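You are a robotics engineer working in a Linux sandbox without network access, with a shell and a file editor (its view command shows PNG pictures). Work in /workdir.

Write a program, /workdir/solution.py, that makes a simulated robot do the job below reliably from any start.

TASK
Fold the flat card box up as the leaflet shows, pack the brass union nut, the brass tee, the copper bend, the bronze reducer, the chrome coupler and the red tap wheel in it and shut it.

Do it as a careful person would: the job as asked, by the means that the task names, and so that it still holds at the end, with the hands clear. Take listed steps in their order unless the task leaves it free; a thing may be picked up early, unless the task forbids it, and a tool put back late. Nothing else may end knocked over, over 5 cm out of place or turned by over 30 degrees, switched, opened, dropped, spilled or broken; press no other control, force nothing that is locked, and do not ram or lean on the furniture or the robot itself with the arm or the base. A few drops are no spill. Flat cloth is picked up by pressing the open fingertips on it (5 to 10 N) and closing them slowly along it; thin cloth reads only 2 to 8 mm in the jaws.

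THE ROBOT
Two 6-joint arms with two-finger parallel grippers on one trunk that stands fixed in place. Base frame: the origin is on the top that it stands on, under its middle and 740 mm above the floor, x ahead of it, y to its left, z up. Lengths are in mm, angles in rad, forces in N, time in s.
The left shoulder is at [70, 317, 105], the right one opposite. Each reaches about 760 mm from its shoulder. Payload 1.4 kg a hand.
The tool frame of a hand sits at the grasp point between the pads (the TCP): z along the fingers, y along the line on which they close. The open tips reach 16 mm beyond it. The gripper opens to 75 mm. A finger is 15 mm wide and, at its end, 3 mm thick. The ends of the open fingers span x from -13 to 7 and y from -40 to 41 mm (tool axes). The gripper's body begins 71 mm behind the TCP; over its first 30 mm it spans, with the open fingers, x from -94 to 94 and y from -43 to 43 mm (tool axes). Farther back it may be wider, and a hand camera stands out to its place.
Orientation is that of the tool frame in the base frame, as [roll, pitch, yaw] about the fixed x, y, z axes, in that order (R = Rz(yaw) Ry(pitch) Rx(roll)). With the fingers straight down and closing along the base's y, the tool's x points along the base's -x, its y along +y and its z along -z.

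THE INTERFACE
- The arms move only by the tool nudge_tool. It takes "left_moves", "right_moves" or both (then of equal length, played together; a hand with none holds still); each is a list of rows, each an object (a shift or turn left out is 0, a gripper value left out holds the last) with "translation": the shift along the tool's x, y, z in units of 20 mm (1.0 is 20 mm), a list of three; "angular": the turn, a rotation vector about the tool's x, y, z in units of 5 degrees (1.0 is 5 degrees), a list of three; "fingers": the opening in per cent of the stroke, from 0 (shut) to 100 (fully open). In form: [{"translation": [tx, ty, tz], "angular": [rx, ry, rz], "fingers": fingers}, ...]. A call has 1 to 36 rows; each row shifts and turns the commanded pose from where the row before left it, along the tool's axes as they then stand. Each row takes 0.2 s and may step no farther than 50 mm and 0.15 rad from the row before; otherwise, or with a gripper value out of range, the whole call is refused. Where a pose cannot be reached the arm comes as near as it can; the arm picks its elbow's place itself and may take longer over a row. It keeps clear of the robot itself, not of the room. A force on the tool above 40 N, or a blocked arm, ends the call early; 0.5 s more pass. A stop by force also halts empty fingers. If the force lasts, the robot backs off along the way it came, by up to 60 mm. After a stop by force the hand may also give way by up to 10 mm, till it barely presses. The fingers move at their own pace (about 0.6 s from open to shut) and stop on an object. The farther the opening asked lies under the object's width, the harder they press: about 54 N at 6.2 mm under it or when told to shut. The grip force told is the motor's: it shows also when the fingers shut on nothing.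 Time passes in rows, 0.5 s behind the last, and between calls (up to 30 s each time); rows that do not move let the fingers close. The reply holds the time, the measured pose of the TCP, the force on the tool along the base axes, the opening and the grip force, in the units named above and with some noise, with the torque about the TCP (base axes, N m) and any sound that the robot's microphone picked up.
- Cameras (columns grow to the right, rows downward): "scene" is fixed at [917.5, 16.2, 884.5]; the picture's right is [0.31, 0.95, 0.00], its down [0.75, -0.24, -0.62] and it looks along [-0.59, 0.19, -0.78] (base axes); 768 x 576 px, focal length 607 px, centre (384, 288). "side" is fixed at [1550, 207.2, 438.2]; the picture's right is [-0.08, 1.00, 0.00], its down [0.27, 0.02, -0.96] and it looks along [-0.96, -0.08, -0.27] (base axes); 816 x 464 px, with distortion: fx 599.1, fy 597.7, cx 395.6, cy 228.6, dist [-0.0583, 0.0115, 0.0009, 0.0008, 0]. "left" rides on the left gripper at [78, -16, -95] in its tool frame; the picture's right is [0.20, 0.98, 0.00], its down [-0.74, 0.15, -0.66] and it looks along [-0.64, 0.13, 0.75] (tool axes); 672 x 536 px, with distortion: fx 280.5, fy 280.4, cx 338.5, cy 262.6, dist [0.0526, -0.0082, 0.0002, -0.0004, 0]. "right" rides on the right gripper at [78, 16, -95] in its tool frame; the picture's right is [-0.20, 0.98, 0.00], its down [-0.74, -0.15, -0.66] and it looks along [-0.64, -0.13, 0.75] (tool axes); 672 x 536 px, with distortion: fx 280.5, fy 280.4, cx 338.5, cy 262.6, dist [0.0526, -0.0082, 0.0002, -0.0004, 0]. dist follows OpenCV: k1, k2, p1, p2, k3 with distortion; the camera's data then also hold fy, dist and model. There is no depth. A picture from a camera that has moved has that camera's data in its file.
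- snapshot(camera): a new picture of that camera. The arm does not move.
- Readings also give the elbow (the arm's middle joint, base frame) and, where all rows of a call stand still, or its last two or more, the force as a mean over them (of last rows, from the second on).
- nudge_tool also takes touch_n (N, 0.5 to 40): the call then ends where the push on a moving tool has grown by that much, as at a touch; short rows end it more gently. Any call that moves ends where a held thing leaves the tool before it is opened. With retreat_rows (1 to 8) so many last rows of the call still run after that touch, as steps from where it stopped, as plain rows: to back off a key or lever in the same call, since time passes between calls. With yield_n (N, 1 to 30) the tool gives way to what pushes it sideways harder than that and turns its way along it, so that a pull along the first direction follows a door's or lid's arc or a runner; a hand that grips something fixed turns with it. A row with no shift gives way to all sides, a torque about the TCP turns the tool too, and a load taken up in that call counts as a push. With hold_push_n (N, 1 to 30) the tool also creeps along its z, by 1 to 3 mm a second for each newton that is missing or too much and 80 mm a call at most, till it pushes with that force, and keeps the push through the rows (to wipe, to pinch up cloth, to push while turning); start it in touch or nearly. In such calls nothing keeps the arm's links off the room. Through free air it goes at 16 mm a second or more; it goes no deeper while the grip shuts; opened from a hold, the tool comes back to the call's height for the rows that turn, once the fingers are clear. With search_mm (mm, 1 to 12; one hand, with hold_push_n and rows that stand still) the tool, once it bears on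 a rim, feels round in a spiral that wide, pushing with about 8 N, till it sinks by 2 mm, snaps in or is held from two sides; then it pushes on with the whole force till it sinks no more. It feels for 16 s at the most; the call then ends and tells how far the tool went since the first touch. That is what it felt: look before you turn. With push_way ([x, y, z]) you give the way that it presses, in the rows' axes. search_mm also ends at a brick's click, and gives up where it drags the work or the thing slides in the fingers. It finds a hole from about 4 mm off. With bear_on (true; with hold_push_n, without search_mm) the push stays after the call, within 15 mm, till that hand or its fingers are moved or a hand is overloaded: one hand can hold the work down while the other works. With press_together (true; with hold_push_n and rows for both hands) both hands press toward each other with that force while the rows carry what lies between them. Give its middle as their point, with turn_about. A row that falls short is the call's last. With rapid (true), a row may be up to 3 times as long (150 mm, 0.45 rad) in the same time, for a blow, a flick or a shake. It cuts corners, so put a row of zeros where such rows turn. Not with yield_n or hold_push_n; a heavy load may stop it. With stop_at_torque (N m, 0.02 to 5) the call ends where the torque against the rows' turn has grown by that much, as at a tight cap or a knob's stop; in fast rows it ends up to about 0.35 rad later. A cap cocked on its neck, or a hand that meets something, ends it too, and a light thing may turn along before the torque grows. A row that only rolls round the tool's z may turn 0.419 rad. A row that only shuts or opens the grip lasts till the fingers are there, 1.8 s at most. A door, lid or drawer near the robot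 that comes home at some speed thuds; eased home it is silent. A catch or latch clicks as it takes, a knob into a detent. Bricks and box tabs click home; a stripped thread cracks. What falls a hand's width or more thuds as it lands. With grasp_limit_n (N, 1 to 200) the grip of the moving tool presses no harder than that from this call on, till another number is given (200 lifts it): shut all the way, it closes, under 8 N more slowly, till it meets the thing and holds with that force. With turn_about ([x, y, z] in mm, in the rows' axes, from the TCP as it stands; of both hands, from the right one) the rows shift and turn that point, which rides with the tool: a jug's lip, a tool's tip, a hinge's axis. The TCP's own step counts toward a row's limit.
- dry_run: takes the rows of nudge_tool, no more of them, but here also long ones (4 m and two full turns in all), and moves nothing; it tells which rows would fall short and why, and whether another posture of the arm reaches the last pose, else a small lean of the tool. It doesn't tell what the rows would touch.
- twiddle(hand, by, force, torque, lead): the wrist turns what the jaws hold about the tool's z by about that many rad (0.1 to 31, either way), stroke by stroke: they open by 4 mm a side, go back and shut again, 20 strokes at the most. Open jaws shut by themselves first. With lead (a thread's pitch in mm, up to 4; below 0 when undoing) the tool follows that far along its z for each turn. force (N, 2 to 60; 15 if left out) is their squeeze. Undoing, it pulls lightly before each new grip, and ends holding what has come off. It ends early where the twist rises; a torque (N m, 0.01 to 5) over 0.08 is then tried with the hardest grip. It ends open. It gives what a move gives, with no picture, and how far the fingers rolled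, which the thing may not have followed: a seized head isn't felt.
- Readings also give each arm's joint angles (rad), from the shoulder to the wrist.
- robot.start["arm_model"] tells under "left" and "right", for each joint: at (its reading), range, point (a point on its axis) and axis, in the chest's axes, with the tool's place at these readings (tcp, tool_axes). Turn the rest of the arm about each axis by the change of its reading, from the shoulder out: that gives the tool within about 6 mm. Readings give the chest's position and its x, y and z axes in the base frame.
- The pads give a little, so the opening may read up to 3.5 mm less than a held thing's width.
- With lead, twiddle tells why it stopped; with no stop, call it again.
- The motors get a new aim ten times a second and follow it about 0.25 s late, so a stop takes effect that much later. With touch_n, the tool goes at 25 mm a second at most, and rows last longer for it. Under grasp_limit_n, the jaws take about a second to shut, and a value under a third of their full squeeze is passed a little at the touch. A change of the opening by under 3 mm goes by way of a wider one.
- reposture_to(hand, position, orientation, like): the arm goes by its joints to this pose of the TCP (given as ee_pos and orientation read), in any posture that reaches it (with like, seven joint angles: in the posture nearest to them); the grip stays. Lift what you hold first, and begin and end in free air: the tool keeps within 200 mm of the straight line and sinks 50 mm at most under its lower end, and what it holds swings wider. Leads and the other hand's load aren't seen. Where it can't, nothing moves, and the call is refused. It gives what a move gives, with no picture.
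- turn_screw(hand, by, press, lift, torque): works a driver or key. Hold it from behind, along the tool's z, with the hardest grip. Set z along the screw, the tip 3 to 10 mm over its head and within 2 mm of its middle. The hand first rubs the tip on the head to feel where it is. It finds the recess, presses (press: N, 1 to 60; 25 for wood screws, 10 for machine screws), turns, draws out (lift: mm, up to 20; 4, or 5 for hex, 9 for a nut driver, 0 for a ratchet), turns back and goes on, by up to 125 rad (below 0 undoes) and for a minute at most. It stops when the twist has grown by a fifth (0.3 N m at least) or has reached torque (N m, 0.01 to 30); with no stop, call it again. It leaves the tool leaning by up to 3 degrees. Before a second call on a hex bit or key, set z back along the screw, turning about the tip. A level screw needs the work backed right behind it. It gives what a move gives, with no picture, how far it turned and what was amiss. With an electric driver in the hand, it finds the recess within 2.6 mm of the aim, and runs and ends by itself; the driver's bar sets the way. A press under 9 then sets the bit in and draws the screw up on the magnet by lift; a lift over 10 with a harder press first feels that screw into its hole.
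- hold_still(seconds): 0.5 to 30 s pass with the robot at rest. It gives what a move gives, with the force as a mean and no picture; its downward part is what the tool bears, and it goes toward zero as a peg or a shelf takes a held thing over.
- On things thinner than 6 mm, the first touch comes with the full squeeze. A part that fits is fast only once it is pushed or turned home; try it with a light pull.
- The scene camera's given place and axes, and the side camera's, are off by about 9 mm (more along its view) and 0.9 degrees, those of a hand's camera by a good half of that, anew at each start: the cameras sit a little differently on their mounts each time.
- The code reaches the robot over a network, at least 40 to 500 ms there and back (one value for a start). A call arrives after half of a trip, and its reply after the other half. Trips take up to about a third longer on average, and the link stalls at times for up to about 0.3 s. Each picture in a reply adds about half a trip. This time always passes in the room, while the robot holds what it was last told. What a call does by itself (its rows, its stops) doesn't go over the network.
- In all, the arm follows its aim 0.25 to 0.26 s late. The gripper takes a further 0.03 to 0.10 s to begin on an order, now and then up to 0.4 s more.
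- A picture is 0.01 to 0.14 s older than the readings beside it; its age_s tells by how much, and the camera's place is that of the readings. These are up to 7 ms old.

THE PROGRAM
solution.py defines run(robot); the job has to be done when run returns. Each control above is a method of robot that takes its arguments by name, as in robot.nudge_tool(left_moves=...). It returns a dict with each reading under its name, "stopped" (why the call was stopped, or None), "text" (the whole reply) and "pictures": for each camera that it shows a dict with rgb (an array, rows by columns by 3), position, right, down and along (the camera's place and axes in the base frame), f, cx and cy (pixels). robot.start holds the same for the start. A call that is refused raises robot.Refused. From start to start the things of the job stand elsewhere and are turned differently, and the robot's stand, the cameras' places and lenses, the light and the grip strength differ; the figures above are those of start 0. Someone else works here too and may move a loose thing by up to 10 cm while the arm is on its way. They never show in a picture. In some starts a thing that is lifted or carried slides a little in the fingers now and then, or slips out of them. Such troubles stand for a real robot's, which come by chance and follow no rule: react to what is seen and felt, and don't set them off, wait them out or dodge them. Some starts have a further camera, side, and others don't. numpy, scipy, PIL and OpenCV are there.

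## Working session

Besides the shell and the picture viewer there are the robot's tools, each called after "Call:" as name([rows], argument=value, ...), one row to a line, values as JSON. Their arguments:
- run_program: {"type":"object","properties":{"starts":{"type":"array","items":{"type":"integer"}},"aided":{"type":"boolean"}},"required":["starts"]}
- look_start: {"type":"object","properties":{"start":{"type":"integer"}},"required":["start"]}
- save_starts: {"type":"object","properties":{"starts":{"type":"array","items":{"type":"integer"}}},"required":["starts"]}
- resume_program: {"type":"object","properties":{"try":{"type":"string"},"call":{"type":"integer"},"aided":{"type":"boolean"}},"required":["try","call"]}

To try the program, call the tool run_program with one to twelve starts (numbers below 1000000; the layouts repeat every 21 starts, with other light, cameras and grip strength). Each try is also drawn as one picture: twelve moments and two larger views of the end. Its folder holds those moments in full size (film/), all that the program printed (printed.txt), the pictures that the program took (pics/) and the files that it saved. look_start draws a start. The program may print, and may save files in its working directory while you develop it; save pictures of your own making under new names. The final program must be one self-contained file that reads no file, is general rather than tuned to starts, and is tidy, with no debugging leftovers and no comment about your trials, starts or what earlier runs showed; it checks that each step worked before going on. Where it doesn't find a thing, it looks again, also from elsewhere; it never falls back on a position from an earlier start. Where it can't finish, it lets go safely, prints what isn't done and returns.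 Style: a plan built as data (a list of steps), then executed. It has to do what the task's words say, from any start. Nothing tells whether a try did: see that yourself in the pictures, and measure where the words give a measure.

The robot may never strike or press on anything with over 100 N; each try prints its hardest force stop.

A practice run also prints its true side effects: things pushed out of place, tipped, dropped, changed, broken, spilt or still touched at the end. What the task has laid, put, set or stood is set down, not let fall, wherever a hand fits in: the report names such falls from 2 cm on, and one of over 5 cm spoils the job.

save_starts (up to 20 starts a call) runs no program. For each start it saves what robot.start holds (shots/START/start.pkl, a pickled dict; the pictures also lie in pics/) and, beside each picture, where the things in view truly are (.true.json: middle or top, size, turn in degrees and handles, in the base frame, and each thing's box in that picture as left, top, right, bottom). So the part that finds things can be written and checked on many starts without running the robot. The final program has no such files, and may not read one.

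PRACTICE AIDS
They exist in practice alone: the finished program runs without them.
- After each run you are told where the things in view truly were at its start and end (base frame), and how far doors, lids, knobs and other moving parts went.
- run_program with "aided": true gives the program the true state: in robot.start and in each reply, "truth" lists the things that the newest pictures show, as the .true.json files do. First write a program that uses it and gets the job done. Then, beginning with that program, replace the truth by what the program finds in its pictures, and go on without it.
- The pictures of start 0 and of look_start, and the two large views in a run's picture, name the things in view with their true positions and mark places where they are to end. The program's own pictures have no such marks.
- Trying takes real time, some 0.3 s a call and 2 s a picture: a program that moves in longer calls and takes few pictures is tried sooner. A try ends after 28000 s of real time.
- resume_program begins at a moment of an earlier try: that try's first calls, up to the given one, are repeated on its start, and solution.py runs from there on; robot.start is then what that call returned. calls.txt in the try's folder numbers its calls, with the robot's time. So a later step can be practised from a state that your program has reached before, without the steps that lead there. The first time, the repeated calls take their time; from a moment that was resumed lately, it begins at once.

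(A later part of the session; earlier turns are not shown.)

```bash
cd /workdir; cat src/c_sight.py src/f_blank.py src/g_look.py; cat dev.py
```

```text
# ---------------------------------------------------------------- seeing the box

class View:
    """A picture, the pose of its camera, and balls that cover the robot at that moment."""

    def __init__(self, picture, camera, balls):
        self.pose, self.balls = camera, balls
        self.rgb = np.asarray(picture["rgb"], np.float32)
        self.focal = np.array([picture["f"], picture.get("fy", picture["f"])])
        self.centre = np.array([picture["cx"], picture["cy"]])
        self.lens = picture.get("dist", np.zeros(5))
        self.cardness = np.log(np.maximum(self.rgb @ np.float32([0.5, 0.5, -0.5]), 0) + 20)
        self.warmth = cv2.GaussianBlur(np.log((self.rgb[..., 0] + 8) / (self.rgb[..., 2] + 8)), (0, 0), 1)
        self.slopes = {}

    def pixels(self, points, camera=None):
        camera = self.pose if camera is None else camera
        c = (points - camera[:3, 3]) @ camera[:3, :3]
        depth = np.maximum(c[..., 2], 1e-3)
        x, y = c[..., 0] / depth, c[..., 1] / depth
        k1, k2, p1, p2, k3 = self.lens
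        r = np.minimum(x * x + y * y, 3)
        bent = [x * k + 2 * p1 * x * y + p2 * (r + 2 * x * x), y * k + 2 * p2 * x * y + p1 * (r + 2 * y * y)]
        return np.stack(bent, -1) * self.focal + self.centre

    def shows(self, points):
        pixels = self.pixels(points)
        framed = ((pixels > 3) & (pixels < np.array(self.rgb.shape[1::-1]) - 4)).all(-1)
        rays, centres = points - self.pose[:3, 3], self.balls[:, :3] - self.pose[:3, 3]
        length = norm(rays, axis=-1, keepdims=True)
        onward = (rays / length) @ centres.T
        nearest = np.clip(onward, 0, length)
        miss = (centres ** 2).sum(1) - 2 * nearest * onward + nearest ** 2
        return framed & (miss > self.balls[:, 3] ** 2).all(-1)

    def slope(self, blur):
        """The gradient of cardness, scaled so that a step reads alike at every blur."""
        if blur not in self.slopes:
            smooth = cv2.GaussianBlur(self.cardness, (0, 0), blur)
            self.slopes[blur] = np.dstack(np.gradient(smooth)[::-1]) * np.float32(2.5 * math.hypot(blur, 1))
        return self.slopes[blur]

    def edge_response(self, points, along, level, tolerance):
        """From -1 to 1: how well the picture shows an edge within so many mm of each point."""
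        scale = self.focal[0] / np.median(norm(points[0] - self.pose[:3, 3], axis=-1))
        at = self.pixels(points)
        way = unit(self.pixels(points + along) - at)
        g = sample(self.slope(2 ** max(round(math.log2(tolerance * scale)), 0)), at)
        inward = g[..., 0] * way[..., 1] - g[..., 1] * way[..., 0]
        return (np.where(level, inward, abs(inward)) - abs((g * way).sum(-1))) / (norm(g, axis=-1) + 0.2)


def sample(image, pixels):
    return cv2.remap(image, pixels.astype(np.float32), None, cv2.INTER_LINEAR, borderMode=cv2.BORDER_REPLICATE)


def grid(*axes):
    return np.stack(np.meshgrid(*axes, indexing="ij"), -1).reshape(-1, len(axes))


def placed(points, moves):
    """The points once for each move (x, y, yaw)."""
    c, s = cos(moves[:, 2:]), sin(moves[:, 2:])
    x, y, z = points.T
    return np.stack([c * x - s * y + moves[:, :1], s * x + c * y + moves[:, 1:2], z + 0 * c], -1)


def find_box(views, frame, angles, reach, twist, panels=PANELS, finest=0.4):
    """The box frame near the given one that fits the views best, and how well it fits (0 to 1)."""
    step, quality = max(reach / 8, 2.0), 0
    while step >= finest:
        turns = max(math.ceil(twist / step * 3), 1)
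        shifts = np.arange(-reach, reach + 0.01, step)
        moves = grid(shifts, shifts, np.linspace(-twist, twist, 2 * turns + 1))
        score, count = np.zeros(len(moves)), 0
        for view in views:
            points, along, level = visible_edges(view, frame, angles, panels)
            if len(points) < 20:
                continue
            every = slice(None, None, max(int(step / 3), 1))
            points, along, level = points[every], along[every], level[every]
            count += len(points)
            for i in range(0, len(moves), 2000):
                part = moves[i:i + 2000]
                score[i:i + 2000] += view.edge_response(
                    apply(frame, placed(points, part)), placed(along, part * [0, 0, 1]) @ frame[:3, :3].T,
                    level, step * 0.6).sum(1)
        if not count:
            return frame, 0
        frame, quality = frame @ planar(*moves[score.argmax()]), score.max() / count
        reach, twist, step = step * 1.5, step / 2, step / 2
    return frame, quality


def search_box(view, centre, angles):
    """As find_box, for a box that may be turned any way and lie far from that point."""
    guesses = [find_box([view], planar(*centre[:2], yaw), angles, 150, 15, finest=8) for yaw in range(0, 360, 30)]
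    guesses.sort(key=lambda guess: -guess[1])
    return max((find_box([view], frame, angles, 16, 4) for frame, _ in guesses[:3]), key=lambda guess: guess[1])


def find_angle(views, frame, angles, name, likely):
    """The angle of a crease that fits the views best, and how well it fits (0 to 1)."""
    trials, scores, counts = np.arange(0, 131, 2.0), [], []
    slack = 2.4 if name in carried_by("back wall") else 1.2
    for angle in trials:
        response = []
        for view in views:
            points, along, level = visible_edges(view, frame, {**angles, name: angle}, carried_by(name))
            if len(points):
                near = apply(frame, points + slack * np.vstack([np.eye(3), -np.eye(3), np.zeros(3)])[:, None])
                response += [*view.edge_response(near, along @ frame[:3, :3].T, level, 0.6 * slack).max(0)]
        scores.append(np.sum(response))
        counts.append(len(response))
    scores, counts = np.array(scores), np.array(counts)
    usual = np.median(scores / np.maximum(counts, 1))
    best = np.argmax((scores - usual * counts) / np.sqrt(counts + 10) + 1.2 * np.exp(-((trials - likely) / 14) ** 2))
    return trials[best], scores[best] / (counts[best] + 5)


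def rough_camera(view, frame):
    """Where the camera stood, seen from the flat blank, by ever narrower rounds of random trials."""
    eye = apply(inv(frame), view.pose[:3, 3])
    points, along, level = (part[::2] for part in visible_edges(view, frame, {}))
    random, mean, spread = np.random.default_rng(0), np.zeros(6), np.diag([15, 15, 6, 2.5, 2.5, 3.0]) ** 2
    for tolerance in np.geomspace(9, 1.2, 12):
        moves = random.multivariate_normal(mean, spread, 1200)
        turns = Rotation.from_rotvec(moves[:, 3:], degrees=True).as_matrix().transpose(0, 2, 1)
        moved = (points - eye) @ turns + eye + moves[:, None, :3]
        score = view.edge_response(apply(frame, moved), along @ turns @ frame[:3, :3].T, level, tolerance).mean(1)
        best = moves[np.argsort(-score)[:50]]
        mean, spread = best.mean(0), np.cov(best.T) * 1.5
    return inv(frame @ shift(*mean[:3]) @ about(eye, rotation(np.radians(mean[3:])))) @ view.pose


def find_camera(view, frame):
    """As rough_camera, but to a fraction of a pixel; None if the blank does not show as it should."""
    if len(visible_edges(view, frame, {})[0]) < 80:
        return None
    camera = rough_camera(view, frame)
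    points, along, _ = visible_edges(view, view.pose @ inv(camera), {})
    brightness = cv2.GaussianBlur(view.rgb[..., :2].mean(2) + 25, (0, 0), 0.7)
    for reach in (6, 4, 3, 3):
        at = view.pixels(points, camera)
        outward = unit(view.pixels(points + along, camera) - at)[:, ::-1] * [-1, 1]
        offsets = np.arange(-reach - 1, reach + 1.1, 0.5)
        profile = sample(brightness, at[:, None] + outward[:, None] * offsets[:, None])
        fall = (profile[:, :-2] - profile[:, 2:]) / (profile.max(1, keepdims=True) + 1)
        k = fall[:, 1:-1].argmax(1) + 1
        a, b, c = (fall[np.arange(len(k)), k + i] for i in (-1, 0, 1))
        edge = at + outward * (offsets[k + 1] + np.clip((a - c) / (a - 2 * b + c - 1e-9) / 4, -0.5, 0.5))[:, None]

        def misses(x):
            return ((view.pixels(points, camera @ small_motion(x)) - edge) * outward).sum(1)[b > 0.05]

        x = least_squares(lambda x: np.r_[misses(x), x * 0.05], np.zeros(6), loss="cauchy", f_scale=reach / 6).x
        fitting = (abs(misses(x)) < 1).sum()
        camera = camera @ small_motion(x)
    return camera if fitting > max(60, 0.6 * len(points)) else None


FINGERTIPS = np.array([(6, -39.5, 0), (6, 39.5, 0)])


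def find_fingertips(arm, views):
    """The pixels of the two open fingertips, which stay dark while the card passes behind them."""
    cardness = np.max([cv2.GaussianBlur(np.exp(view.cardness), (0, 0), 0.7) for view in views], 0)
    tips = []
    for x, y in views[0].pixels(FINGERTIPS, arm.mount).astype(int):
        window = cardness[y - 40:y + 50, x - 40:x + 40]
        threshold = (np.median(window[:30]) + np.percentile(window[-15:], 10)) / 2
        _, labels, stats, _ = cv2.connectedComponentsWithStats((window < threshold).astype(np.uint8))
        finger = 1 + stats[1:, cv2.CC_STAT_AREA].argmax()
        top = stats[finger, cv2.CC_STAT_TOP]
        tips.append([x - 40 + np.nonzero(labels[top:top + 2] == finger)[1].mean(), y - 40.5 + top])
    return np.array(tips)


Sighting = namedtuple("Sighting", "hand joints view camera placement")


def fit_arms(arms, sightings, placements):
    """Both arms' errors and the blank's placements that fit the sightings best, and each sighting's miss."""
    views = {hand: [s.view for s in sightings if s.hand == hand] for hand in HANDS}
    tips = {hand: find_fingertips(arms[hand], views[hand]) for hand in HANDS}
    sightings = [s for s in sightings if s.camera is not None]

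    def unpack(x):
        errors = dict(zip(HANDS, ERROR_MEAN + x[:46].reshape(2, -1) * ERROR_SPREAD))
        return errors, [T @ planar(*move) for T, move in zip(placements, x[46:].reshape(-1, 3))]

    def misses(errors, frames):
        for s in sightings:
            arm, e = arms[s.hand], errors[s.hand]
            miss = inv(arm.tip(s.joints, e)) @ frames[s.placement] @ s.camera @ inv(arm.true_mount(e))
            yield np.r_[miss[:3, 3], np.degrees(rotation_vector(miss[:3, :3])) * 2.5]

    def residuals(x):
        errors, frames = unpack(x)
        off = [views[h][0].pixels(FINGERTIPS, arms[h].true_mount(errors[h])) - tips[h] for h in HANDS]
        return np.r_[np.ravel(list(misses(errors, frames))) / 0.7, np.ravel(off) / 1.5, x[:46], x[46:] / 100]

    errors, frames = unpack(least_squares(residuals, np.zeros(46 + 3 * len(placements)), method="lm", ftol=1e-3).x)
    return errors, frames, [norm(miss) for miss in misses(errors, frames)]


def find_table(views, blank, arms):
    """The table frame, from the edge that the right arm is clamped to, where the warm wood ends.

    Its origin lies abreast of the left arm.
    """
    way, distance, foot, flat = -20, 60, arms["right"].foot, panel_poses({})
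    for ways, distances, gap in ((np.arange(-70, 71, 1.0), np.arange(-48, 49, 4.0), 9),
                                 (np.arange(-2, 2.1, 0.1), np.arange(-14, 14.1, 1.0), 2.5)):
        lines = grid(way + ways, distance + distances)
        outward = np.c_[cos(lines[:, 0]), sin(lines[:, 0])]
        moves = np.c_[foot[:2] + lines[:, 1:] * outward, lines[:, 0]]
        spots = [placed(grid([side], np.linspace(100, 750, 28), [0]), moves) for side in (-gap, gap)]
        bare = ~behind_card(apply(inv(blank), spots[0]).reshape(-1, 3), 1000 * UP, flat).reshape(len(lines), -1)
        score = np.zeros(len(lines))
        for view in views:
            shown = view.shows(spots[0]) & view.shows(spots[1]) & bare
            step = np.subtract(*(sample(view.warmth, view.pixels(p)) for p in spots))
            above = outward @ (view.pose[:2, 3] - foot[:2]) < lines[:, 1]
            score += (np.clip(step, -0.15, 0.15) * shown).sum(1) * above
        way, distance = lines[score.argmax()]
    if score.max() < 1:
        raise Failed("the table's edge is not to be seen")
    table = planar(*(foot + distance * compass(way))[:2], way + 90)
    return table @ shift(x=apply(inv(table), arms["left"].foot)[0])
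# ---------------------------------------------------------------- finding and placing the blank

# Ways to look at the blank: height of the tips; heading and way of leaning, from the arm's own bearing; lean.
FIRST_LOOKS = [(140, 0, 0, 15), (110, 5, -60, 20), (50, 10, 0, 5), (110, 40, 40, 22)]
CLOSER_LOOKS = [(120, 0, 0, 15), (80, 0, 65, 30), (80, 0, -65, 30), (80, 0, 0, 35), (80, -65, 0, 12), (80, 65, 0, 12)]
AT_EDGE = planar(-55, 29, 0)
PARKING = {"left": (20, 330), "right": (-25, 330)}


def looking_at(target, R, height):
    """The pose of a hand, turned by R, in which its camera shows the target clear of the fingers."""
    eye, ray = R @ [78, 0, -111], R @ [-sin(24), 0, cos(24)]
    return pose(target - eye - ray * (target[2] - height - eye[2]) / ray[2], R)


def bearing_from(rig, hand, point):
    """The compass direction, in the box frame, in which an arm reaches for that point."""
    return bearing(point - apply(inv(rig.box), rig.arms[hand].foot))


def park(rig, hand, width=75):
    way, radius = PARKING[hand]
    place = rig.arms[hand].foot + radius * compass(way) + 170 * UP
    rig.travel(hand, inv(rig.box) @ pose(place, upright(way, 15)), width)


def search_from_afar(rig):
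    """Find the box anywhere in the scene camera's picture."""
    view = rig.view("scene")
    between = (rig.arms["left"].foot + rig.arms["right"].foot) / 2 + [180, 60, 0]
    frame, quality = search_box(view, between, rig.angles)
    if quality < 0.15:
        raise Failed("the box is not to be seen")
    rig.box = frame
    return view


def take_sightings(rig, looks):
    """Look at the flat blank with both hands, and correct the arms' models and the box frame by it."""
    seen, target = [], np.array([0, 10, 0])
    for hand in HANDS:
        way = bearing_from(rig, hand, target)
        for height, heading, toward, lean in looks:
            goal = looking_at(target, leaning(way + heading, way + toward, lean), height)
            if rig.crowding(hand, [rig.arms[hand].solve(rig.box @ goal)[0]], 75) > 100:
                continue
            rig.travel(hand, goal, 75)
            rig.wait(0.5)
            view = rig.view(hand)
            seen.append(Sighting(hand, rig.joints(hand), view, find_camera(view, rig.box), len(rig.placements)))
        park(rig, hand)
    if any(sum(s.hand == hand and s.camera is not None for s in seen) < 2 for hand in HANDS):
        raise Failed("the hands' cameras do not show the blank")
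    errors, frames, misses = fit_arms(rig.arms, rig.sightings + seen, rig.placements + [rig.box])
    if max(misses) > 3.5:
        raise Failed("the looks at the blank disagree")
    for hand in HANDS:
        rig.arms[hand].errors = errors[hand]
    rig.sightings, rig.placements, rig.box = rig.sightings + seen, frames, frames[-1]
    views = []
    for s in rig.sightings:
        if s.placement == 0 and s.camera is not None:
            s.view.pose = frames[0] @ s.camera
            views.append(s.view)
    rig.table = find_table(views, frames[0], rig.arms)


def find_blank(rig):
    for hand in HANDS:
        start = rig.aim(hand)
        rig.move(**{hand: shift(z=max(185 - start[2, 3], 0)) @ start})
    search_from_afar(rig)
    for hand in HANDS:
        park(rig, hand)
    view = search_from_afar(rig)
    camera = find_camera(view, rig.box)
    take_sightings(rig, FIRST_LOOKS)
    if camera is not None:
        rig.scene = rig.box @ camera


def slide(rig, goal):
    """Press two shut hands on the card and draw it toward a frame, as far as the table bears them."""
    move = inv(rig.box) @ goal

    def spot(hand, place, share=0):
        point = apply(blend(np.eye(4), move, share), [*place, CARD])
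        return pose(point, upright(bearing_from(rig, hand, point), 4))

    def borne(hand, place):
        """The largest share of the move that leaves a hand over the table; the card lags behind the hands."""
        return max((share for share in np.arange(0.05, 1.3, 0.05)
                    if (inv(rig.table) @ rig.box @ spot(hand, place, share))[1, 3] > 15), default=0)

    def merit(place):
        arm = rig.arms["right"]
        room = rig.robot_gap("right", arm.balls(arm.solve(rig.box @ spot("right", place))[0], 0))
        return min(room, 14) + 10 * borne("right", place)

    flat = not rig.angles
    places = {"left": (118, 50) if flat else (70, 200)}
    rig.travel("left", shift(z=35) @ spot("left", places["left"]), 0)
    places["right"] = max([(-118, 50), (-118, 15), (-118, -20), (-115, -55)], key=merit) if flat else (-30, 10)
    rig.travel("right", shift(z=35) @ spot("right", places["right"]), 0)
    share = min(borne(*item) for item in places.items())
    starts, ends = ({hand: spot(hand, places[hand], t) for hand in HANDS} for t in (0, share))
    press = -4 * UP
    pulls = {hand: press + 1.8 * unit((ends[hand] - starts[hand])[:3, 3]) for hand in HANDS}
    rig.move(step=15, **{h: [shift(z=3) @ starts[h], (starts[h], press)] for h in HANDS})
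    rig.move(step=12, **{h: [(starts[h], pulls[h]), (ends[h], pulls[h])] for h in HANDS})
    rig.move(step=15, **{h: [ends[h], shift(z=85) @ ends[h]] for h in HANDS})
    rig.box = rig.box @ blend(np.eye(4), move, 0.7 * share)


def at_edge(rig, slack=1.0):
    miss = inv(rig.table @ AT_EDGE) @ rig.box
    return abs(miss[0, 3]) < 12 * slack and abs(miss[1, 3]) < 5 * slack and abs(yaw_of(miss)) < 2.5 * slack


def bring_to_edge(rig):
    """Slide the blank till its front hangs over the table's edge, where fingers get under it."""
    for _ in range(7):
        if at_edge(rig):
            return
        slide(rig, rig.table @ AT_EDGE)
        rig.box, quality = find_box([rig.view(hand) for hand in HANDS], rig.box, rig.angles, 56, 12)
        if quality < 0.25:
            for hand in HANDS:
                park(rig, hand)
            search_from_afar(rig)
    raise Failed("the blank does not come to the table's edge")


def measured(rig, times):
    return rig.table is not None and len(rig.placements) >= times


def measure_arms(rig):
    for hand in HANDS:
        park(rig, hand)
    take_sightings(rig, CLOSER_LOOKS)
# ---------------------------------------------------------------- keeping track of the box

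PINCH = pose([-20, -65.8, 12], upright(0))
WALLS = ("floor", "left side", "right side", "front wall", "left back ear", "right back ear")
LOOKOUTS = {
    "left flank": ("right", pose([-150, 0, 95], upright(0, 15))),
    "left corner": ("right", pose([-160, -90, 85], upright(25, 15))),
    "right flank": ("left", pose([150, 0, 95], upright(-175, 15))),
    "right corner": ("left", pose([170, 110, 110], upright(-130, 15))),
    "by the lid": ("left", pose([190, 190, 150], upright(-165, 25))),
}


def firm_panels(angles):
    """The panels whose places are sure: those that still lie flat, and the walls once they are locked."""
    locked = angles.get("inner wall", 0) > 80
    return [name for name, T in panel_poses(angles).items() if np.allclose(T, np.eye(4)) or locked and name in WALLS]


def locate(rig, views):
    """Correct the box frame by these views; where it does not fit well, the box is searched for farther off."""
    firm = firm_panels(rig.angles)
    frame, quality = find_box(views, rig.box, rig.angles, 6, 2, firm)
    if quality < 0.35:
        moved, better = find_box(views, rig.box, rig.angles, 40 if rig.holder else 112, 20, firm)
        if better > quality + 0.08:
            frame, quality = moved, better
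    if quality > 0.15:
        rig.box = frame
    if rig.pinching:
        jaws = rig.at("right")
        rig.box = rig.box @ planar(*jaws[:2, 3], wrap(yaw_of(jaws), 180)) @ shift(-jaws[0, 3], -PINCH[1, 3])
    return quality > 0.15


def keep_track(rig, cameras):
    """Correct the box frame by these cameras where they are; if they do not show the box, search for it."""
    if not locate(rig, [rig.view(camera) for camera in cameras]):
        search_from_afar(rig)


def look_from(rig, place):
    """A view by a camera where it is, or from a lookout if there is room for the hand."""
    if place in LOOKOUTS:
        place, goal = LOOKOUTS[place]
        if rig.crowding(place, [rig.arms[place].solve(rig.box @ goal)[0]], rig.width(place)) < 100:
            rig.travel(place, goal, rig.width(place))
    return rig.view(place)


def creases_stand(rig, rounds, creases):
    """Whether each crease, given as (least, usual, most) angle, shows within its bounds.

    Each round adds the views from one or more places, till they show that it is so.
    """
    rig.angles.update({name: usual for name, (_, usual, _) in creases.items()})
    views = []
    for places in rounds:
        views += [look_from(rig, place) for place in places.split(", ")]
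        good = locate(rig, views)
        for name, (least, usual, most) in creases.items():
            angle, quality = find_angle(views, rig.box, rig.angles, name, usual)
            if quality > 0.2:
                rig.angles[name] = angle
            good &= quality > 0.2 and least <= angle <= most
        if good:
            return True
    return False
"development harness: logs views with truth, marks for resume"
import sys,pickle,time,os,traceback
sys.path.insert(0,'/workdir')
import prog
from prog import *
del run
np.set_printoptions(precision=1,suppress=True,linewidth=200)
NM={'right lid wing':'right wing','left lid wing':'left wing','lid flap':'flap'}
TAB=planar((254.6+301.3)/2**.5,(254.6-301.3)/2**.5,45)
def xy(T): return '(%.1f %.1f %.1f)'%(T[0,3],T[1,3],yaw_of(T))
def ab(n): return 'lid' if n=='lid' else ''.join(w[0] for w in n.split())
class Spy:
    def __init__(s,robot): s.robot=robot; s.start=robot.start; s.Refused=robot.Refused; s.calls=0; s.truth={}; s.known={}; s.t0=time.time()
    def __getattr__(s,n):
        def f(**k):
            r=getattr(s.robot,n)(**k); s.calls+=1; s.last=r
            if n=='snapshot': s.truth={t['name']:t for t in r.get('truth') or []}; s.known.update(s.truth)
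            short=[l for l in r['text'].split('\n') if not l.startswith(('left_','right_','chest','clock')) and 'joints allow' not in l and 'so far' not in l] if n!='snapshot' else []
            if short: print('  !!',s.calls,' / '.join(short)[:260])
            return r
        return f
LOG=[]; V=dict(verbose=True)
def truth_line(rig):
    T=rig.robot.truth; b=T.get('flat card box'); o=''
    if b: o='true '+xy(inv(TAB)@planar(*b['centre'][:2],b['yaw']))+(' tilt %d'%b['tilt'] if b.get('tilt') else '')
    return o+' '+' '.join('%s=%.0f'%(ab(NM.get(n[14:],n[14:])),t['now']) for n,t in T.items() if abs(t.get('now',0))>1.5)
_view=Rig.view
def view(rig,c):
    v=_view(rig,c); p=dict(rig.robot.last['pictures'][c]); p['rgb']=None
    LOG.append(dict(cam=c,pic=p,file=len(LOG),pose=v.pose.copy(),balls=v.balls,box=rig.box.copy(),angles=dict(rig.angles),truth=rig.robot.truth,known=dict(rig.robot.known),r={k:x for k,x in rig.reply.items() if k not in('pictures','truth')},call=rig.robot.calls,step=V.get('step')))
    os.makedirs('views',exist_ok=True); cv2.imwrite('views/%03d.png'%(len(LOG)-1),v.rgb[:,:,::-1].astype(np.uint8))
    if V['verbose']: print('   view',len(LOG)-1,c[0],truth_line(rig)[:V.get('cut',26)])
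    return v
Rig.view=view
_play=Rig.play; RES=[]
def play(rig,paths,widths,*a):
    try: _play(rig,paths,widths,*a)
    finally:
        for h in paths:
            a=rig.arms[h]; RES.append(dict(h=h,call=rig.robot.calls,step=V.get('step'),err=np.degrees(rig.joints(h)-a.goal),drag=a.drag.copy(),push=a.push@rig.box[:3,:3],q=a.goal,at=rig.at(h),aim=rig.aim(h),F=np.array(rig.reply[h+'_contact_force'])@rig.box[:3,:3],w=rig.width(h),t=rig.reply['clock']))
Rig.play=play
def wrap_print(name,fmt):
    f=getattr(prog,name)
    def g(*a,**k):
        t=time.process_time(); r=f(*a,**k)
        if sys._getframe(1).f_code.co_name not in ('search_box','<listcomp>','<genexpr>') or name!='find_box':
            if V['verbose']: print('    ',name,fmt(r,a),'%.1fs'%(time.process_time()-t))
        return r
    setattr(prog,name,g)
def tb(T): return xy(inv(V['rig'].table if V['rig'].table is not None else TAB)@T)
wrap_print('find_box',lambda r,a:tb(r[0])+' q%.2f'%r[1])
wrap_print('search_box',lambda r,a:tb(r[0])+' q%.2f'%r[1])
wrap_print('find_angle',lambda r,a:'%s %.0f q%.2f'%(a[3],*r))
wrap_print('find_table',lambda r,a:xy(inv(TAB)@r))
wrap_print('fit_arms',lambda r,a:' '.join(map(tb,r[1]))+' misses '+str(np.array(r[2])))
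MARKS={}
def mark(rig,i):
    d={k:v for k,v in rig.__dict__.items() if k not in('robot','reply','sightings')}
    MARKS[i]=pickle.dumps((d,rig.robot.calls,rig.robot.known)); save()
def save():
    pickle.dump(MARKS,open('marks.pkl','wb')); pickle.dump((LOG,RES),open('log.pkl','wb'))
def setup(robot,resume=None):
    spy=Spy(robot); rig=Rig.__new__(Rig) if resume else Rig(spy); V['rig']=rig; rig.robot,rig.reply=spy,robot.start
    if resume:
        rig.__dict__.update({k:v for k,v in Rig(type('S',(),dict(start=pickle.load(open('/workdir/shots/0/start.pkl','rb'))))).__dict__.items() if k not in('robot','reply')})
        d,spy.calls,spy.known=pickle.loads(pickle.load(open('/workdir/runs/%s/marks.pkl'%resume[0],'rb'))[resume[1]]); rig.__dict__.update(d)
        if rig.carrying is False: rig.carrying=None
    return rig
_cs=prog.creases_stand
def creases_stand(rig,places,creases):
    rig.robot.known={}; ok=_cs(rig,places,creases)
    def tr():
        K={NM.get(n[14:],n[14:]):t['now'] for n,t in rig.robot.known.items() if 'now' in t}
        return {n:K.get(n) for n in creases}
    t=tr(); print('  CHECK',ok,' '.join('%s %.0f/%s'%(ab(n),rig.angles[n],t[n]) for n in creases))
    if not ok and V.get('lenient') and all(t[n] is not None and c[0]-3<=t[n]<=c[2] for n,c in creases.items()):
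        rig.angles.update({n:c[1] if t[n] is None else t[n] for n,c in creases.items()}); return True
    return ok
prog.creases_stand=creases_stand
_ls=prog.lid_shows
def lid_shows(rig,wanted):
    rig.robot.known={}; ok=_ls(rig,wanted); K={NM.get(n[14:],n[14:]):t['now'] for n,t in rig.robot.known.items() if 'now' in t}
    print('  CHECK',ok,' '.join('%s %.0f/%s'%(ab(n),rig.angles.get(n,0),K.get(n)) for n in ('back wall','lid','flap'))); return ok
prog.lid_shows=lid_shows
exec(open('/workdir/src/y_plan.py').read(),prog.__dict__); PLAN=prog.PLAN
def steps(rig,first=0,last=99,plan=None):
    V.setdefault('lenient',True)
    try:
        for i,st in list(enumerate(plan or PLAN))[first:last]:
            V['step']=i; mark(rig,i); print('STEP',i,st.text,'call',rig.robot.calls,'t %.0f real %.0f'%(rig.reply['clock'],time.time()-rig.robot.t0))
            if not prog.carry_out(rig,st): print('FAILED'); mark(rig,i+1); prog.let_go(rig); break
        else: mark(rig,i+1)
        save(); print('END',i+1,'call',rig.robot.calls,'t %.0f real %.0f'%(rig.reply['clock'],time.time()-rig.robot.t0))
    except Exception: traceback.print_exc(file=sys.stdout,limit=-3); save()
def peek(rig,tag='',cams=('right','scene')):
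    K={}
    for c in cams:
        rig.robot.snapshot(camera=c); K.update({NM.get(n[14:],n[14:]):t['now'] for n,t in rig.robot.truth.items() if 'now' in t})
        if all(n in K for n in ('front wall','wall top','inner wall')): break
    b=rig.robot.known.get('flat card box'); o=''
    if all(n in K for n in ('front wall','wall top','inner wall')):
        o='tab %s'%apply(panel_poses(K)['inner wall'],[50,-165.4,1.5])[1:]
    print('  PEEK',tag,rig.robot.calls,'R',rig.at('right')[:3,3],'w%.1f g%.0f'%(rig.width('right'),rig.reply['right_grasp_force']),o,' '.join('%s=%.1f'%(ab(n),a) for n,a in K.items() if abs(a)>1.5),'box',b and xy(inv(TAB)@planar(*b['centre'][:2],b['yaw'])),b and b.get('tilt'),rig.sounds)
def ff(r,a):
    rig=V['rig']; T=rig.robot.truth; o=[]
    for n,(P,q) in r.items():
        t=T.get(n) or rig.robot.known.get(n); e=''
        if t:
            E=inv(rig.table@inv(TAB)@planar(*t['centre'][:2],t['yaw']))@P; e=' e(%.0f %.0f%s)'%(E[0,3],E[1,3],' %.0f'%yaw_of(E) if len(FITTINGS[n].grasps)<3 else '')
        o.append('%s %.2f%s'%(n.split()[-1],q,e))
    return ', '.join(o)
wrap_print('find_fittings',ff)
wrap_print('grasp_for',lambda r,a:'%s way %d w%d head %.0f pitch %.0f at %s'%(a[1],r[0],r[2],bearing(r[1][:3,1])-90,np.degrees(np.arccos(-r[1][2,2])),r[1][:2,3]))
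_play2=Rig.play
def play2(rig,paths,*a):
    _play2(rig,paths,*a)
    if V.get('peek') and paths and rig.robot.calls>=V['peek']:
        K={}; b=None
        for c in V.get('cams',('scene','right')):
            r=rig.robot.snapshot(camera=c); K.update({NM.get(n[14:],n[14:]):t['now'] for n,t in rig.robot.truth.items() if 'now' in t}); b=rig.robot.truth.get('flat card box',b)
            os.makedirs('peek',exist_ok=True); V['n']=V.get('n',0)+1; cv2.imwrite('peek/%03d.png'%V['n'],np.asarray(r['pictures'][c]['rgb'])[:,:,::-1])
        print('  PEEK',V['n'],rig.robot.calls,'L',rig.at('left')[:3,3],'R',rig.at('right')[:3,3],' '.join('%s=%.0f'%(ab(n),a) for n,a in K.items() if n in V.get('watch',('back wall','lid','flap','left wing','right wing'))),'box',b and xy(inv(TAB)@planar(*b['centre'][:2],b['yaw'])),b and b.get('tilt'))
Rig.play=play2
```

```bash
cd /workdir; cat src/i_lid.py src/k_pack.py src/l_shut.py src/d_fittings.py
```

```text
# ---------------------------------------------------------------- creasing the lid

# Places of the box in the table frame, where the arms have room for the work and the tray is not in the way.
SQUARE = planar(-60, 56, 0)
FOR_LEFT_WING = planar(-55, 45, -42)
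FOR_SHUTTING = planar(-68, 118, -45)


def pinch_box(rig):
    """Take the locked front wall in the right hand."""
    if rig.pinching:
        return
    let_go_of_card(rig)
    for _ in range(3):
        above, from_aside = rig.box @ shift(z=58) @ PINCH, look_from(rig, "right corner")
        rig.travel("right", shift(z=58) @ PINCH, 36)
        if not locate(rig, [from_aside, rig.view("right")]):
            search_from_afar(rig)
        elif strides(above, rig.box @ shift(z=58) @ PINCH, 25, 0.2) < 1:
            break
    rig.move(step=15, right=[shift(z=55) @ PINCH, PINCH])
    rig.grip("right", 4)
    if not 6.5 < rig.width("right") < 12:
        raise Failed("the front wall is not between the jaws")
    rig.holder, rig.pinching = "right", True
    locate(rig, [])


def place_box(rig, place):
    """Slide the box by its front wall to a place in the table frame."""
    pinch_box(rig)
    for _ in range(3):
        move = inv(rig.box) @ rig.table @ place
        if strides(np.eye(4), move, 10, 0.07) < 1:
            return
        swept = np.vstack([apply(rig.box @ blend(np.eye(4), move, t), card_points(rig.angles)) for t in (0.3, 0.6, 1)])
        if gap(rig.balls("left"), np.pad(swept, [(0, 0), (0, 1)])) < 25:
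            park(rig, "left", 62)
        before, goal = rig.at("right"), move @ grasp_on_box(rig)
        rig.move(step=14, angle=0.08, right=[(goal, -UP), (goal, -5 * UP)])
        moved = rig.at("right") @ inv(before)
        rig.box = rig.box @ planar(*moved[:2, 3], yaw_of(moved))
        locate(rig, [rig.view(hand) for hand in HANDS])
    raise Failed("the box does not slide to its place")


def grasp_on_box(rig):
    """The pose of the pinching hand, wherever along the wall it has come to be."""
    return pose([rig.at("right")[0, 3], *PINCH[1:3, 3]], PINCH[:3, :3])


def edgewise(point, way, flip):
    """The pose in which the jaws pinch the flat blank at that point, the fingers pointing toward way."""
    return pose([*point, CARD / 2], pointing(compass(way), flip * compass(way - 90)))


def lift_lid(rig, edge, top):
    """Tip the box so that a finger gets under that point of the lid's edge, then swing the lid up by it."""
    opening = 70

    def lid(angle):
        return panel_poses({"back wall": angle})["lid"]

    def tipped(angle):
        return about([0, -70.7, 0], turn("x", angle))

    R = (lid(55) @ edgewise(edge, -110, 1))[:3, :3]

    def stage(angle, force=0, tip=0):
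        T = tipped(tip) @ lid(angle)
        inward = R[:, 2] if angle < 55 else -T[:3, 1]
        return pose(apply(T, [*edge, 0]) + 27 * inward + lid(55)[:3, 2] * opening / 2, R), force * T[:3, 2]

    place_box(rig, SQUARE)
    start, grasp, bracing = stage(0, tip=15)[0], grasp_on_box(rig), np.array([0, 2.5, -5])
    rig.travel("left", shift(0, 30, 40) @ start @ shift(z=-30), opening)
    rig.move(step=10, angle=0.06, right=tipped(15) @ grasp)
    rig.move(step=15, left=[shift(0, 30, 20) @ start @ shift(z=-30), shift(0, 8, -6) @ start])
    rig.move(step=8, angle=0.06, right=[(tipped(7.5) @ grasp, bracing), (grasp, bracing)],
             left=[stage(14, 2, 7.5), stage(28, 2.3)])
    rig.move(step=15, left=[stage(angle, 2.3) for angle in (40, 55, 70, top - 10, top)])
    rig.wait(1.5)
    rig.move(step=20, left=[stage(top - 14, 1), stage(56), stage(0.38 * top), stage(0.38 * top)[0] @ shift(z=-55)],
             right=[(grasp, bracing), (grasp, -5 * UP)])


def roll_tab(rig, name, grasp, lead, lowered, top, rest):
    """Pinch a wing or the flap of the raised lid and roll it over; the lid is led down to make room."""
    raised = rig.angles["back wall"]

    def stage(angle, wall=None):
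        wall = np.interp(angle, [lead, 100], [raised, lowered]) if wall is None else wall
        return panel_poses({"back wall": wall, name: angle})[name] @ grasp

    first = max(lead, rig.angles.get(name, 0))
    rig.travel("left", stage(first, raised) @ shift(z=-48), 62)
    rig.move(step=15, left=stage(first, raised))
    rig.grip("left", 0)
    if rig.width("left") < 0.8:
        raise Failed(f"the {name} is not between the jaws")
    rig.move(angle=0.11, left=[stage(angle) for angle in np.linspace(first, top, 10)])
    rig.wait(2.5)
    rig.move(angle=0.14, left=[stage(angle) for angle in np.linspace(top, rest, 5)])
    rig.grip("left", 26)
    rig.move(left=stage(rest) @ shift(z=-52))


def crease_wing(rig, side):
    s = SIGN[side]
    place_box(rig, SQUARE if s > 0 else FOR_LEFT_WING)
    roll_tab(rig, side + " wing", edgewise((108 * s, 205), -90 - 40 * s, s), 10 if s > 0 else 18, 32, 140, 80)


def crease_flap(rig):
    place_box(rig, SQUARE)
    roll_tab(rig, "flap", edgewise((32, 257), -121, 1), 17, 12, 118, 64)


def press_wing(rig, side):
    """Stand one finger on the lid and draw the wing nearly flat with the other, so that it stays upright."""
    way = 90 - 90 * SIGN[side]

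    def astride(opening, height=4.2, force=0):
        inner_tip = np.array([42 * SIGN[side], 185, height])
        return pose(inner_tip + rays(way, 20)[0] * opening / 2, leaning(-90, way, 20)), -force * UP

    place_box(rig, SQUARE)
    rig.travel("left", astride(75, 105)[0], 75)
    rig.move(step=15, left=[astride(75, 15), astride(75), astride(75, force=15)])
    rig.move(step=3.5, grip={"left": (75, 17)}, left=astride(17, force=17))
    rig.wait(1.5)
    rig.move(step=5, grip={"left": (17, 65)}, left=astride(65, force=10))
    rig.move(left=[astride(65), astride(65, 105)])
# ---------------------------------------------------------------- packing

SLOTS = [(-52, 33), (0, 33), (52, 33), (-52, -13), (0, -13), (52, -13), (-26, -25), (26, -25)]
OVER_THE_BOX = [pose([0, 25, 95], upright(-90, 10)), pose([20, -35, 100], upright(-90, 5))]
BESIDE_THE_BOX = pose([155, 5, 66], upright(-60, 20))
SEARCH_SPOTS = [(280, 150), (130, 110), (420, 170), (280, 60), (200, 260)]      # in the table frame


def note_fittings(rig, view, frame, half):
    """Note where the fittings lie that a view shows about a frame; a known place is only refined."""
    eye, poses = apply(inv(rig.box), view.pose[:3, 3]), panel_poses(rig.angles)

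    def free(points):
        return (apply(inv(rig.table), points)[:, 1] > 5) & ~behind_card(apply(inv(rig.box), points), eye, poses)

    for name, (place, score) in find_fittings(view, frame, half, free).items():
        if score > 0.33 and norm((rig.fittings.get(name, place) - place)[:2, 3]) < 30:
            rig.fittings[name] = place


def in_the_box(rig, name):
    return name in rig.fittings and (abs((inv(rig.box) @ rig.fittings[name])[:2, 3]) < [90, 62]).all()


def look_into_box(rig, lookout):
    rig.travel("left", lookout, 62)
    view = rig.view("left")
    locate(rig, [view])
    note_fittings(rig, view, rig.box, (96, 66))


def search_for(rig, name):
    """Look for a fitting from afar, then in the box, then over the table from close by."""
    note_fittings(rig, rig.view("scene"), rig.table @ shift(190, 185), (350, 185))
    if name not in rig.fittings:
        look_into_box(rig, OVER_THE_BOX[0])
    for spot in SEARCH_SPOTS:
        if name in rig.fittings:
            return
        frame = rig.table @ shift(*spot)
        target = (inv(rig.box) @ frame)[:3, 3]
        rig.travel("left", looking_at(target, upright(bearing_from(rig, "left", target) + 15, 15), 110), 62)
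        note_fittings(rig, rig.view("left"), frame, (150, 150))
    if name not in rig.fittings:
        raise Failed(f"the {name} is not to be seen")


def grasp_for(rig, name):
    """The best grasp of a fitting that the left hand reaches: its direction, the pose and the width."""
    arm, place = rig.arms["left"], inv(rig.box) @ rig.fittings[name]
    others = [[*T[:2, 3], MID_HEIGHT, 19] for other, T in rig.fittings.items() if other != name]
    reach, present = bearing_from(rig, "left", place[:3, 3]), bearing(rig.aim("left")[:3, 1]) - 90
    grasps = []
    for way, width, x, y in FITTINGS[name].grasps:
        heading = reach + wrap(yaw_of(place) + way + 90 - reach, 180)
        for pitch in range(15, 50, 5):
            tip = pose(apply(place, [x, y, MID_HEIGHT]), upright(heading, pitch)) @ shift(4, 0, 6)
            tip[2, 3] = 7.5
            joints, misses = zip(*(arm.solve(rig.box @ shift(z=z) @ tip) for z in (0, 40)))
            if max(misses) < 1.5:
                room = gap(arm.balls(joints[0], width + 16), np.array(others)) if others else 9
                cost = pitch + 0.2 * abs(heading - reach - 15) + 0.1 * abs(wrap(heading - present)) + 0.3 * width
                cost += 4 * max(-room, 0) + 0.05 * rig.crowding("left", joints[:1], width + 16)
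                grasps.append((cost + 30 * rig.missed.count((name, way)), way, tip, width))
                break
    if not grasps:
        raise Failed(f"the {name} is out of reach")
    return min(grasps, key=itemgetter(0))[1:]


def pick_up(rig, name):
    """Hover over a fitting till it shows where it is expected, then take it; False if it lies in the box."""
    for _ in range(6):
        if name not in rig.fittings:
            search_for(rig, name)
        if in_the_box(rig, name):
            return False
        _, expected, width = grasp_for(rig, name)
        rig.travel("left", shift(z=72) @ expected, width + 16)
        note_fittings(rig, rig.view("left"), rig.fittings.pop(name), (135, 135))
        if name in rig.fittings:
            way, tip, width = grasp_for(rig, name)
            if strides(tip, expected, 15, 0.3) < 1:
                break
    else:
        raise Failed(f"the {name} does not stay in one place")
    rig.move(step=14, grip={"left": width + 16}, left=[shift(z=26) @ tip, tip])
    rig.grip("left", 0)
    del rig.fittings[name]
    if abs(rig.width("left") - width + 1) > 7:
        rig.missed.append((name, way))
        raise Failed(f"the {name} is not between the jaws")
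    rig.carrying = rig.box @ tip
    rig.move(step=15, left=shift(z=40) @ tip)
    return True


def pack(rig, name):
    if rig.holder:
        let_go_of_card(rig)
        park(rig, "right", 32)
    if rig.carrying is None and not pick_up(rig, name):
        return
    width = rig.width("left")
    taken = np.array([(inv(rig.box) @ T)[:2, 3] for T in rig.fittings.values()] + [(999, 999)])
    slot = pose([*max(SLOTS, key=lambda slot: min(norm(taken - slot, axis=1).min(), 36)), 5.5], upright(-90, 17))
    rig.move(step=35, angle=0.12, left=BESIDE_THE_BOX)
    keep_track(rig, ["left", "scene"])
    rig.move(step=35, angle=0.12, left=shift(z=61) @ slot)
    keep_track(rig, ["left"])
    if rig.width("left") < width / 2:
        raise Failed(f"the {name} has slipped out of the jaws")
    rig.move(step=14, left=[shift(z=55) @ slot, shift(z=14) @ slot, (slot, -UP)])
    rig.carrying = None
    rig.grip("left", rig.width("left") + 9)
    rig.move(step=20, left=shift(z=62) @ slot)
    rig.fittings[name] = rig.box @ slot


def packed(rig, names):
    """Whether these fittings show in the box."""
    if rig.carrying is not None:
        return False
    rig.fittings = {name: place for name, place in rig.fittings.items() if name not in names}
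    for lookout in OVER_THE_BOX:
        look_into_box(rig, lookout)
        if all(in_the_box(rig, name) for name in names):
            return True
    return False


def pack_the_rest(rig):
    for name in FITTINGS:
        if not in_the_box(rig, name):
            pack(rig, name)
# ---------------------------------------------------------------- shutting the box

ON_LID, ON_FLAP = leaning(0, -90, 36), leaning(0, 90, 12)
BY_FRONT_WALL = pose([0, -73, 41], leaning(0, 90, 45))
LID_STATES = {                  # the angles of back wall, lid and flap
    "open": (25, 6, 55), "fallen back": (46, 12, 55), "upright": (75, 42, 50), "over": (90, 54, 55),
    "sprung back": (80, 62, 35), "ajar": (89, 75, 42), "flap outside": (90, 83, 38),
    "tucked": (90, 83, 96), "shut": (89, 92, 88),
}


def swung(angle):
    """The lid's pose when it and the back wall have together come round by that angle; 180 is shut."""
    return panel_poses({"back wall": min(angle, 90), "lid": max(angle - 90, 0)})["lid"]


def hooking(angle):
    """The left fingers lie under the lid's far edge."""
    R = leaning(0, -90, np.interp(angle, [0, 25], [52, 45]))
    tip = apply(swung(angle), [0, 243, 0]) + np.interp(angle, [0, 25], [0, 20]) * R[:, 2] + [0, 3, 0]
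    return pose(tip, R), np.array([0, -0.5, 0.3])


def pushing(angle, forward=0, moment=None, lift=0):
    """The left fingers press on the lid, in the end near its crease, where they also keep the box from sliding."""
    T, across, lever = swung(angle), -ON_LID[:, 1], np.interp(angle, [100, 140], [98, 68])
    contact = apply(T, [0, 114 + lever, 0]) if angle > 55 else apply(T, [0, 243, 0]) + 20 * ON_LID[:, 2] - 5 * across
    push = (moment or np.interp(angle, [25, 90, 100, 140], [50, 200, 275, 200])) / lever * T[:3, 2] - [0, forward, 0]
    push[2] -= np.interp(angle, [55, 70, 110, 130], [0, 1.2, 1.2, 0])
    return pose(contact + lift * UP - np.interp(angle, [140, 170], [3.5, -3.5]) * across, ON_LID), push


def tucking(y, z, force=0):
    """The shut right fingers push the flap backward."""
    return pose([0, y, z], ON_FLAP), np.array([0, force, 0])


def lid_shows(rig, wanted):
    """Whether the box fits the pictures best with its lid in one of the wanted states."""
    views = [rig.view(camera) for camera in ("scene", *HANDS)]
    for reach, twist in ((32, 4), (112, 20)):
        fits = []
        for state, angles in LID_STATES.items():
            angles = {**rig.angles, **dict(zip(("back wall", "lid", "flap"), angles))}
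            fits.append((*find_box(views, rig.box, angles, reach, twist, finest=0.9), angles, state))
        frame, quality, angles, state = max(fits, key=itemgetter(1))
        if quality > 0.22:
            rig.box, rig.angles = frame, angles
            return state in wanted
    return False


def swing_lid(rig):
    """The left hand brings the lid over and keeps it there, while the right steadies the box."""
    if rig.angles["back wall"] > 60:
        return bear_on_lid(rig)
    place_box(rig, FOR_SHUTTING)
    let_go_of_card(rig)
    first = max(rig.angles["back wall"] - 8, 1)
    behind = shift(y=35) @ hooking(first)[0]
    rig.travel("left", shift(z=70) @ behind, 0)
    keep_track(rig, HANDS)
    rig.move(left=behind)
    rig.travel("right", shift(0, -35, 8) @ BY_FRONT_WALL, 0)
    rig.move(step=10, right=BY_FRONT_WALL)
    rig.move(step=12, left=[hooking(a) for a in (first, 8, 16, 25, 35) if a >= first] + [pushing(45), pushing(55)])
    rig.move(step=12, left=[pushing(a) for a in (70, 80, 90, 100, 110, 120, 130, 135, 142)],
             right=(BY_FRONT_WALL, np.array([0, 2, 0])))
    rig.holder = "left"
    rig.move(step=20, right=[shift(0, -42, 10) @ BY_FRONT_WALL, tucking(-112, 72)])


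def bear_on_lid(rig):
    """Put the left fingers on a lid that already leans over the box, and the right ones before its flap."""
    if rig.holder != "left":
        now = min(rig.angles["back wall"] + rig.angles["lid"], 160)
        rig.travel("right", tucking(-120, 72)[0], 0)
        rig.travel("left", pushing(now)[0] @ shift(z=-50), 0)
        rig.move(step=10, left=[pushing(angle) for angle in (now, (now + 142) / 2, 142) if angle >= now])
        rig.holder = "left"


def tuck_flap(rig):
    """The right hand bends the flap till it drops in behind the front wall; the left holds against it."""
    bear_on_lid(rig)
    rig.move(step=8, left=pushing(144), right=tucking(-112, 72))
    for angle in (150, 156):
        sag = np.clip((rig.aim("left") - rig.at("left"))[2, 3], -5, 8)
        rig.move(step=5, left=pushing(angle, lift=sag))
    rig.move(step=4, left=[pushing(156, pull, lift=sag) for pull in (0, 0.5, 1.5, 2)],
             right=[tucking(-89, 72), tucking(-77, 63, 2.5), tucking(-65, 59, 4), tucking(-58, 58, 5)])
    rig.move(step=3, left=[pushing(164, 2, lift=sag), pushing(171, 2, 300, sag)], right=tucking(-58, 57, 5))
    rig.move(step=10, left=pushing(171, 0.5, 300, sag), right=tucking(-112, 72))


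def press_lid(rig):
    if rig.angles["flap"] < 80:
        tuck_flap(rig)
    bear_on_lid(rig)
    rig.move(step=3, left=pushing(180, 1, 750))
    rig.wait(4)
    rig.lift_off("left", 90)
    rig.holder = None
# ---------------------------------------------------------------- seeing the fittings

# Hues: the range of red's share in its warmth. Balls of that radius about the cores make up its shape.
# Grasps: the direction of closing, the width there, and the place (x, y).
Fitting = namedtuple("Fitting", "hues cores radius grasps")


def ring(hues, width, height):
    cores = [(width / 2 - 4) * compass(way) + z * UP for way in range(0, 360, 15) for z in (4 - height / 2, 0, height / 2 - 4)]
    return Fitting(hues, np.array(cores), 4.5, [(way, width, 0, 0) for way in range(0, 180, 15)])


def pipes(hues, ends, grasps, radius=8.5):
    return Fitting(hues, np.vstack([np.linspace([*a, 0], [*b, 0], 10) for a, b in ends]), radius, grasps)


BRASS = (-0.3, 0.26)
FITTINGS = {
    "brass union nut": ring(BRASS, 34, 15),
    "brass tee": pipes(BRASS, [((-16, -6), (16, -6)), ((0, -6), (0, 9))], [(90, 31, 0, 0), (0, 44, 0, -3)]),
    "copper bend": pipes((0.45, 0.6), [((-9, -9), (11, -9)), ((-9, -9), (-9, 11))], [(0, 36, 0, -5), (90, 36, -5, 0)]),
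    "bronze reducer": ring((0.33, 0.42), 31, 20),
    "chrome coupler": pipes(None, [((-13, 0), (13, 0))], [(90, 22, 0, 0), (0, 38, 0, 0)], 12),
    "red tap wheel": ring((0.7, 1.05), 38, 15),
}
PIXEL = 1.5             # of a top view
MID_HEIGHT = 12.5
PATCH = grid(*[np.arange(-24, 25) * PIXEL] * 2, [0])


def looks_like(rgb, seen, hues):
    """How much each pixel of a top view looks like metal or paint of those hues, from 0 to 1; chrome has none."""
    def ramp(value, low, high):
        return np.float32(np.clip((value - low) / (high - low), 0, 1))

    def blurred(image, mm):
        return cv2.GaussianBlur(image, (0, 0), mm / PIXEL)

    red, green, blue = np.log(rgb + 8).transpose(2, 0, 1)
    warmth = red - blue
    if hues:
        hue = (red - green) / np.maximum(warmth, 0.1)
        likeness = ramp(warmth, 0.1, 0.9) * ramp(abs(hue - np.clip(hue, *hues)), 0.14, 0)
        return seen * ramp(likeness, min(np.median(likeness[seen]), 0.7), 0.9)
    wood = np.clip(np.percentile(warmth[seen], 70), 0.36, 0.65)
    grey = ramp(warmth - wood, -0.13, -0.27)
    # On the grey tray chrome shows by its glints, on wood and card as a lone grey spot.
    share = blurred(grey, 27)
    tray = blurred(grey * green, 27) / (share + 1e-6)
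    glints = ramp(blurred(grey * abs(green - blurred(green, 1.5)), 2.5), 0.014, 0.042)
    glints *= grey * ramp(blurred(green, 3) - tray, -0.8, -0.5) * ramp(blurred(grey, 6), 0.75, 0.92)
    lone = grey * ramp(share, 0.26, 0.18) * ramp(green - np.median(green[seen]), -0.8, -0.3)
    return seen * np.maximum(glints, ramp(blurred(lone * seen, 2.5), 0.15, 0.45))


def stencil(cores, radius, ray):
    """A kernel that gives the mean over a shape, as it shows along that ray, less the mean around it."""
    across = np.eye(3) - np.outer(ray, ray)
    beyond = cdist(PATCH @ across, cores @ across).min(1).reshape(49, 49) - radius
    on, around = beyond < 0, (beyond > 2) & (beyond < 8)
    return np.float32(on / on.sum() - around / around.sum())


def matches(fitting, likeness, corner, eye):
    """The best few (score, x, y, yaw) of a fitting in a top view that begins at corner and is seen from eye."""
    blobs = cv2.GaussianBlur(likeness, (0, 0), 6) - cv2.GaussianBlur(likeness, (0, 0), 14)
    padded = np.pad(likeness, 32)
    for _ in range(4):
        i, j = np.unravel_index(blobs.argmax(), blobs.shape)
        cv2.circle(blobs, (int(j), int(i)), 20, -1, -1)
        place = corner + PIXEL * np.array([i, j, 0])
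        yaws = range(0, 360, 6) if len(fitting.grasps) < 3 else [0]
        kernels = (stencil(fitting.cores @ turn("z", -yaw), fitting.radius, unit(place - eye)) for yaw in yaws)
        score = np.array([cv2.matchTemplate(padded[i:i + 65, j:j + 65], kernel, cv2.TM_CCORR) for kernel in kernels])
        k, *offset = np.unravel_index(score.argmax(), score.shape)
        yield score.max(), *(place[:2] + PIXEL * (np.array(offset) - 8)), yaws[k]


def find_fittings(view, frame, half, free):
    """The poses and scores of the fittings within half (x, y) of a level frame's origin, at points that are free."""
    axes = [np.arange(-h, h, PIXEL) for h in half]
    points = apply(frame, grid(*axes, [MID_HEIGHT]))
    seen = (view.shows(points) & free(points)).reshape(len(axes[0]), -1)
    if not seen.any():
        return {}
    rgb = sample(view.rgb, view.pixels(points).reshape(*seen.shape, 2))
    corner, eye = np.array([-half[0], -half[1], MID_HEIGHT]), apply(inv(frame), view.pose[:3, 3])
    options = [[None] + [(name, *match) for match in matches(fitting, looks_like(rgb, seen, fitting.hues), corner, eye)
                         if match[0] > 0.28] for name, fitting in FITTINGS.items()]
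    choices = ([option for option in choice if option] for choice in product(*options))
    apart = (c for c in choices if all(math.dist(a[2:4], b[2:4]) > 22 for a, b in combinations(c, 2)))
    best = max(apart, key=lambda choice: sum(option[1] ** 2 for option in choice))
    return {name: (frame @ planar(*place), score) for name, score, *place in best}
```

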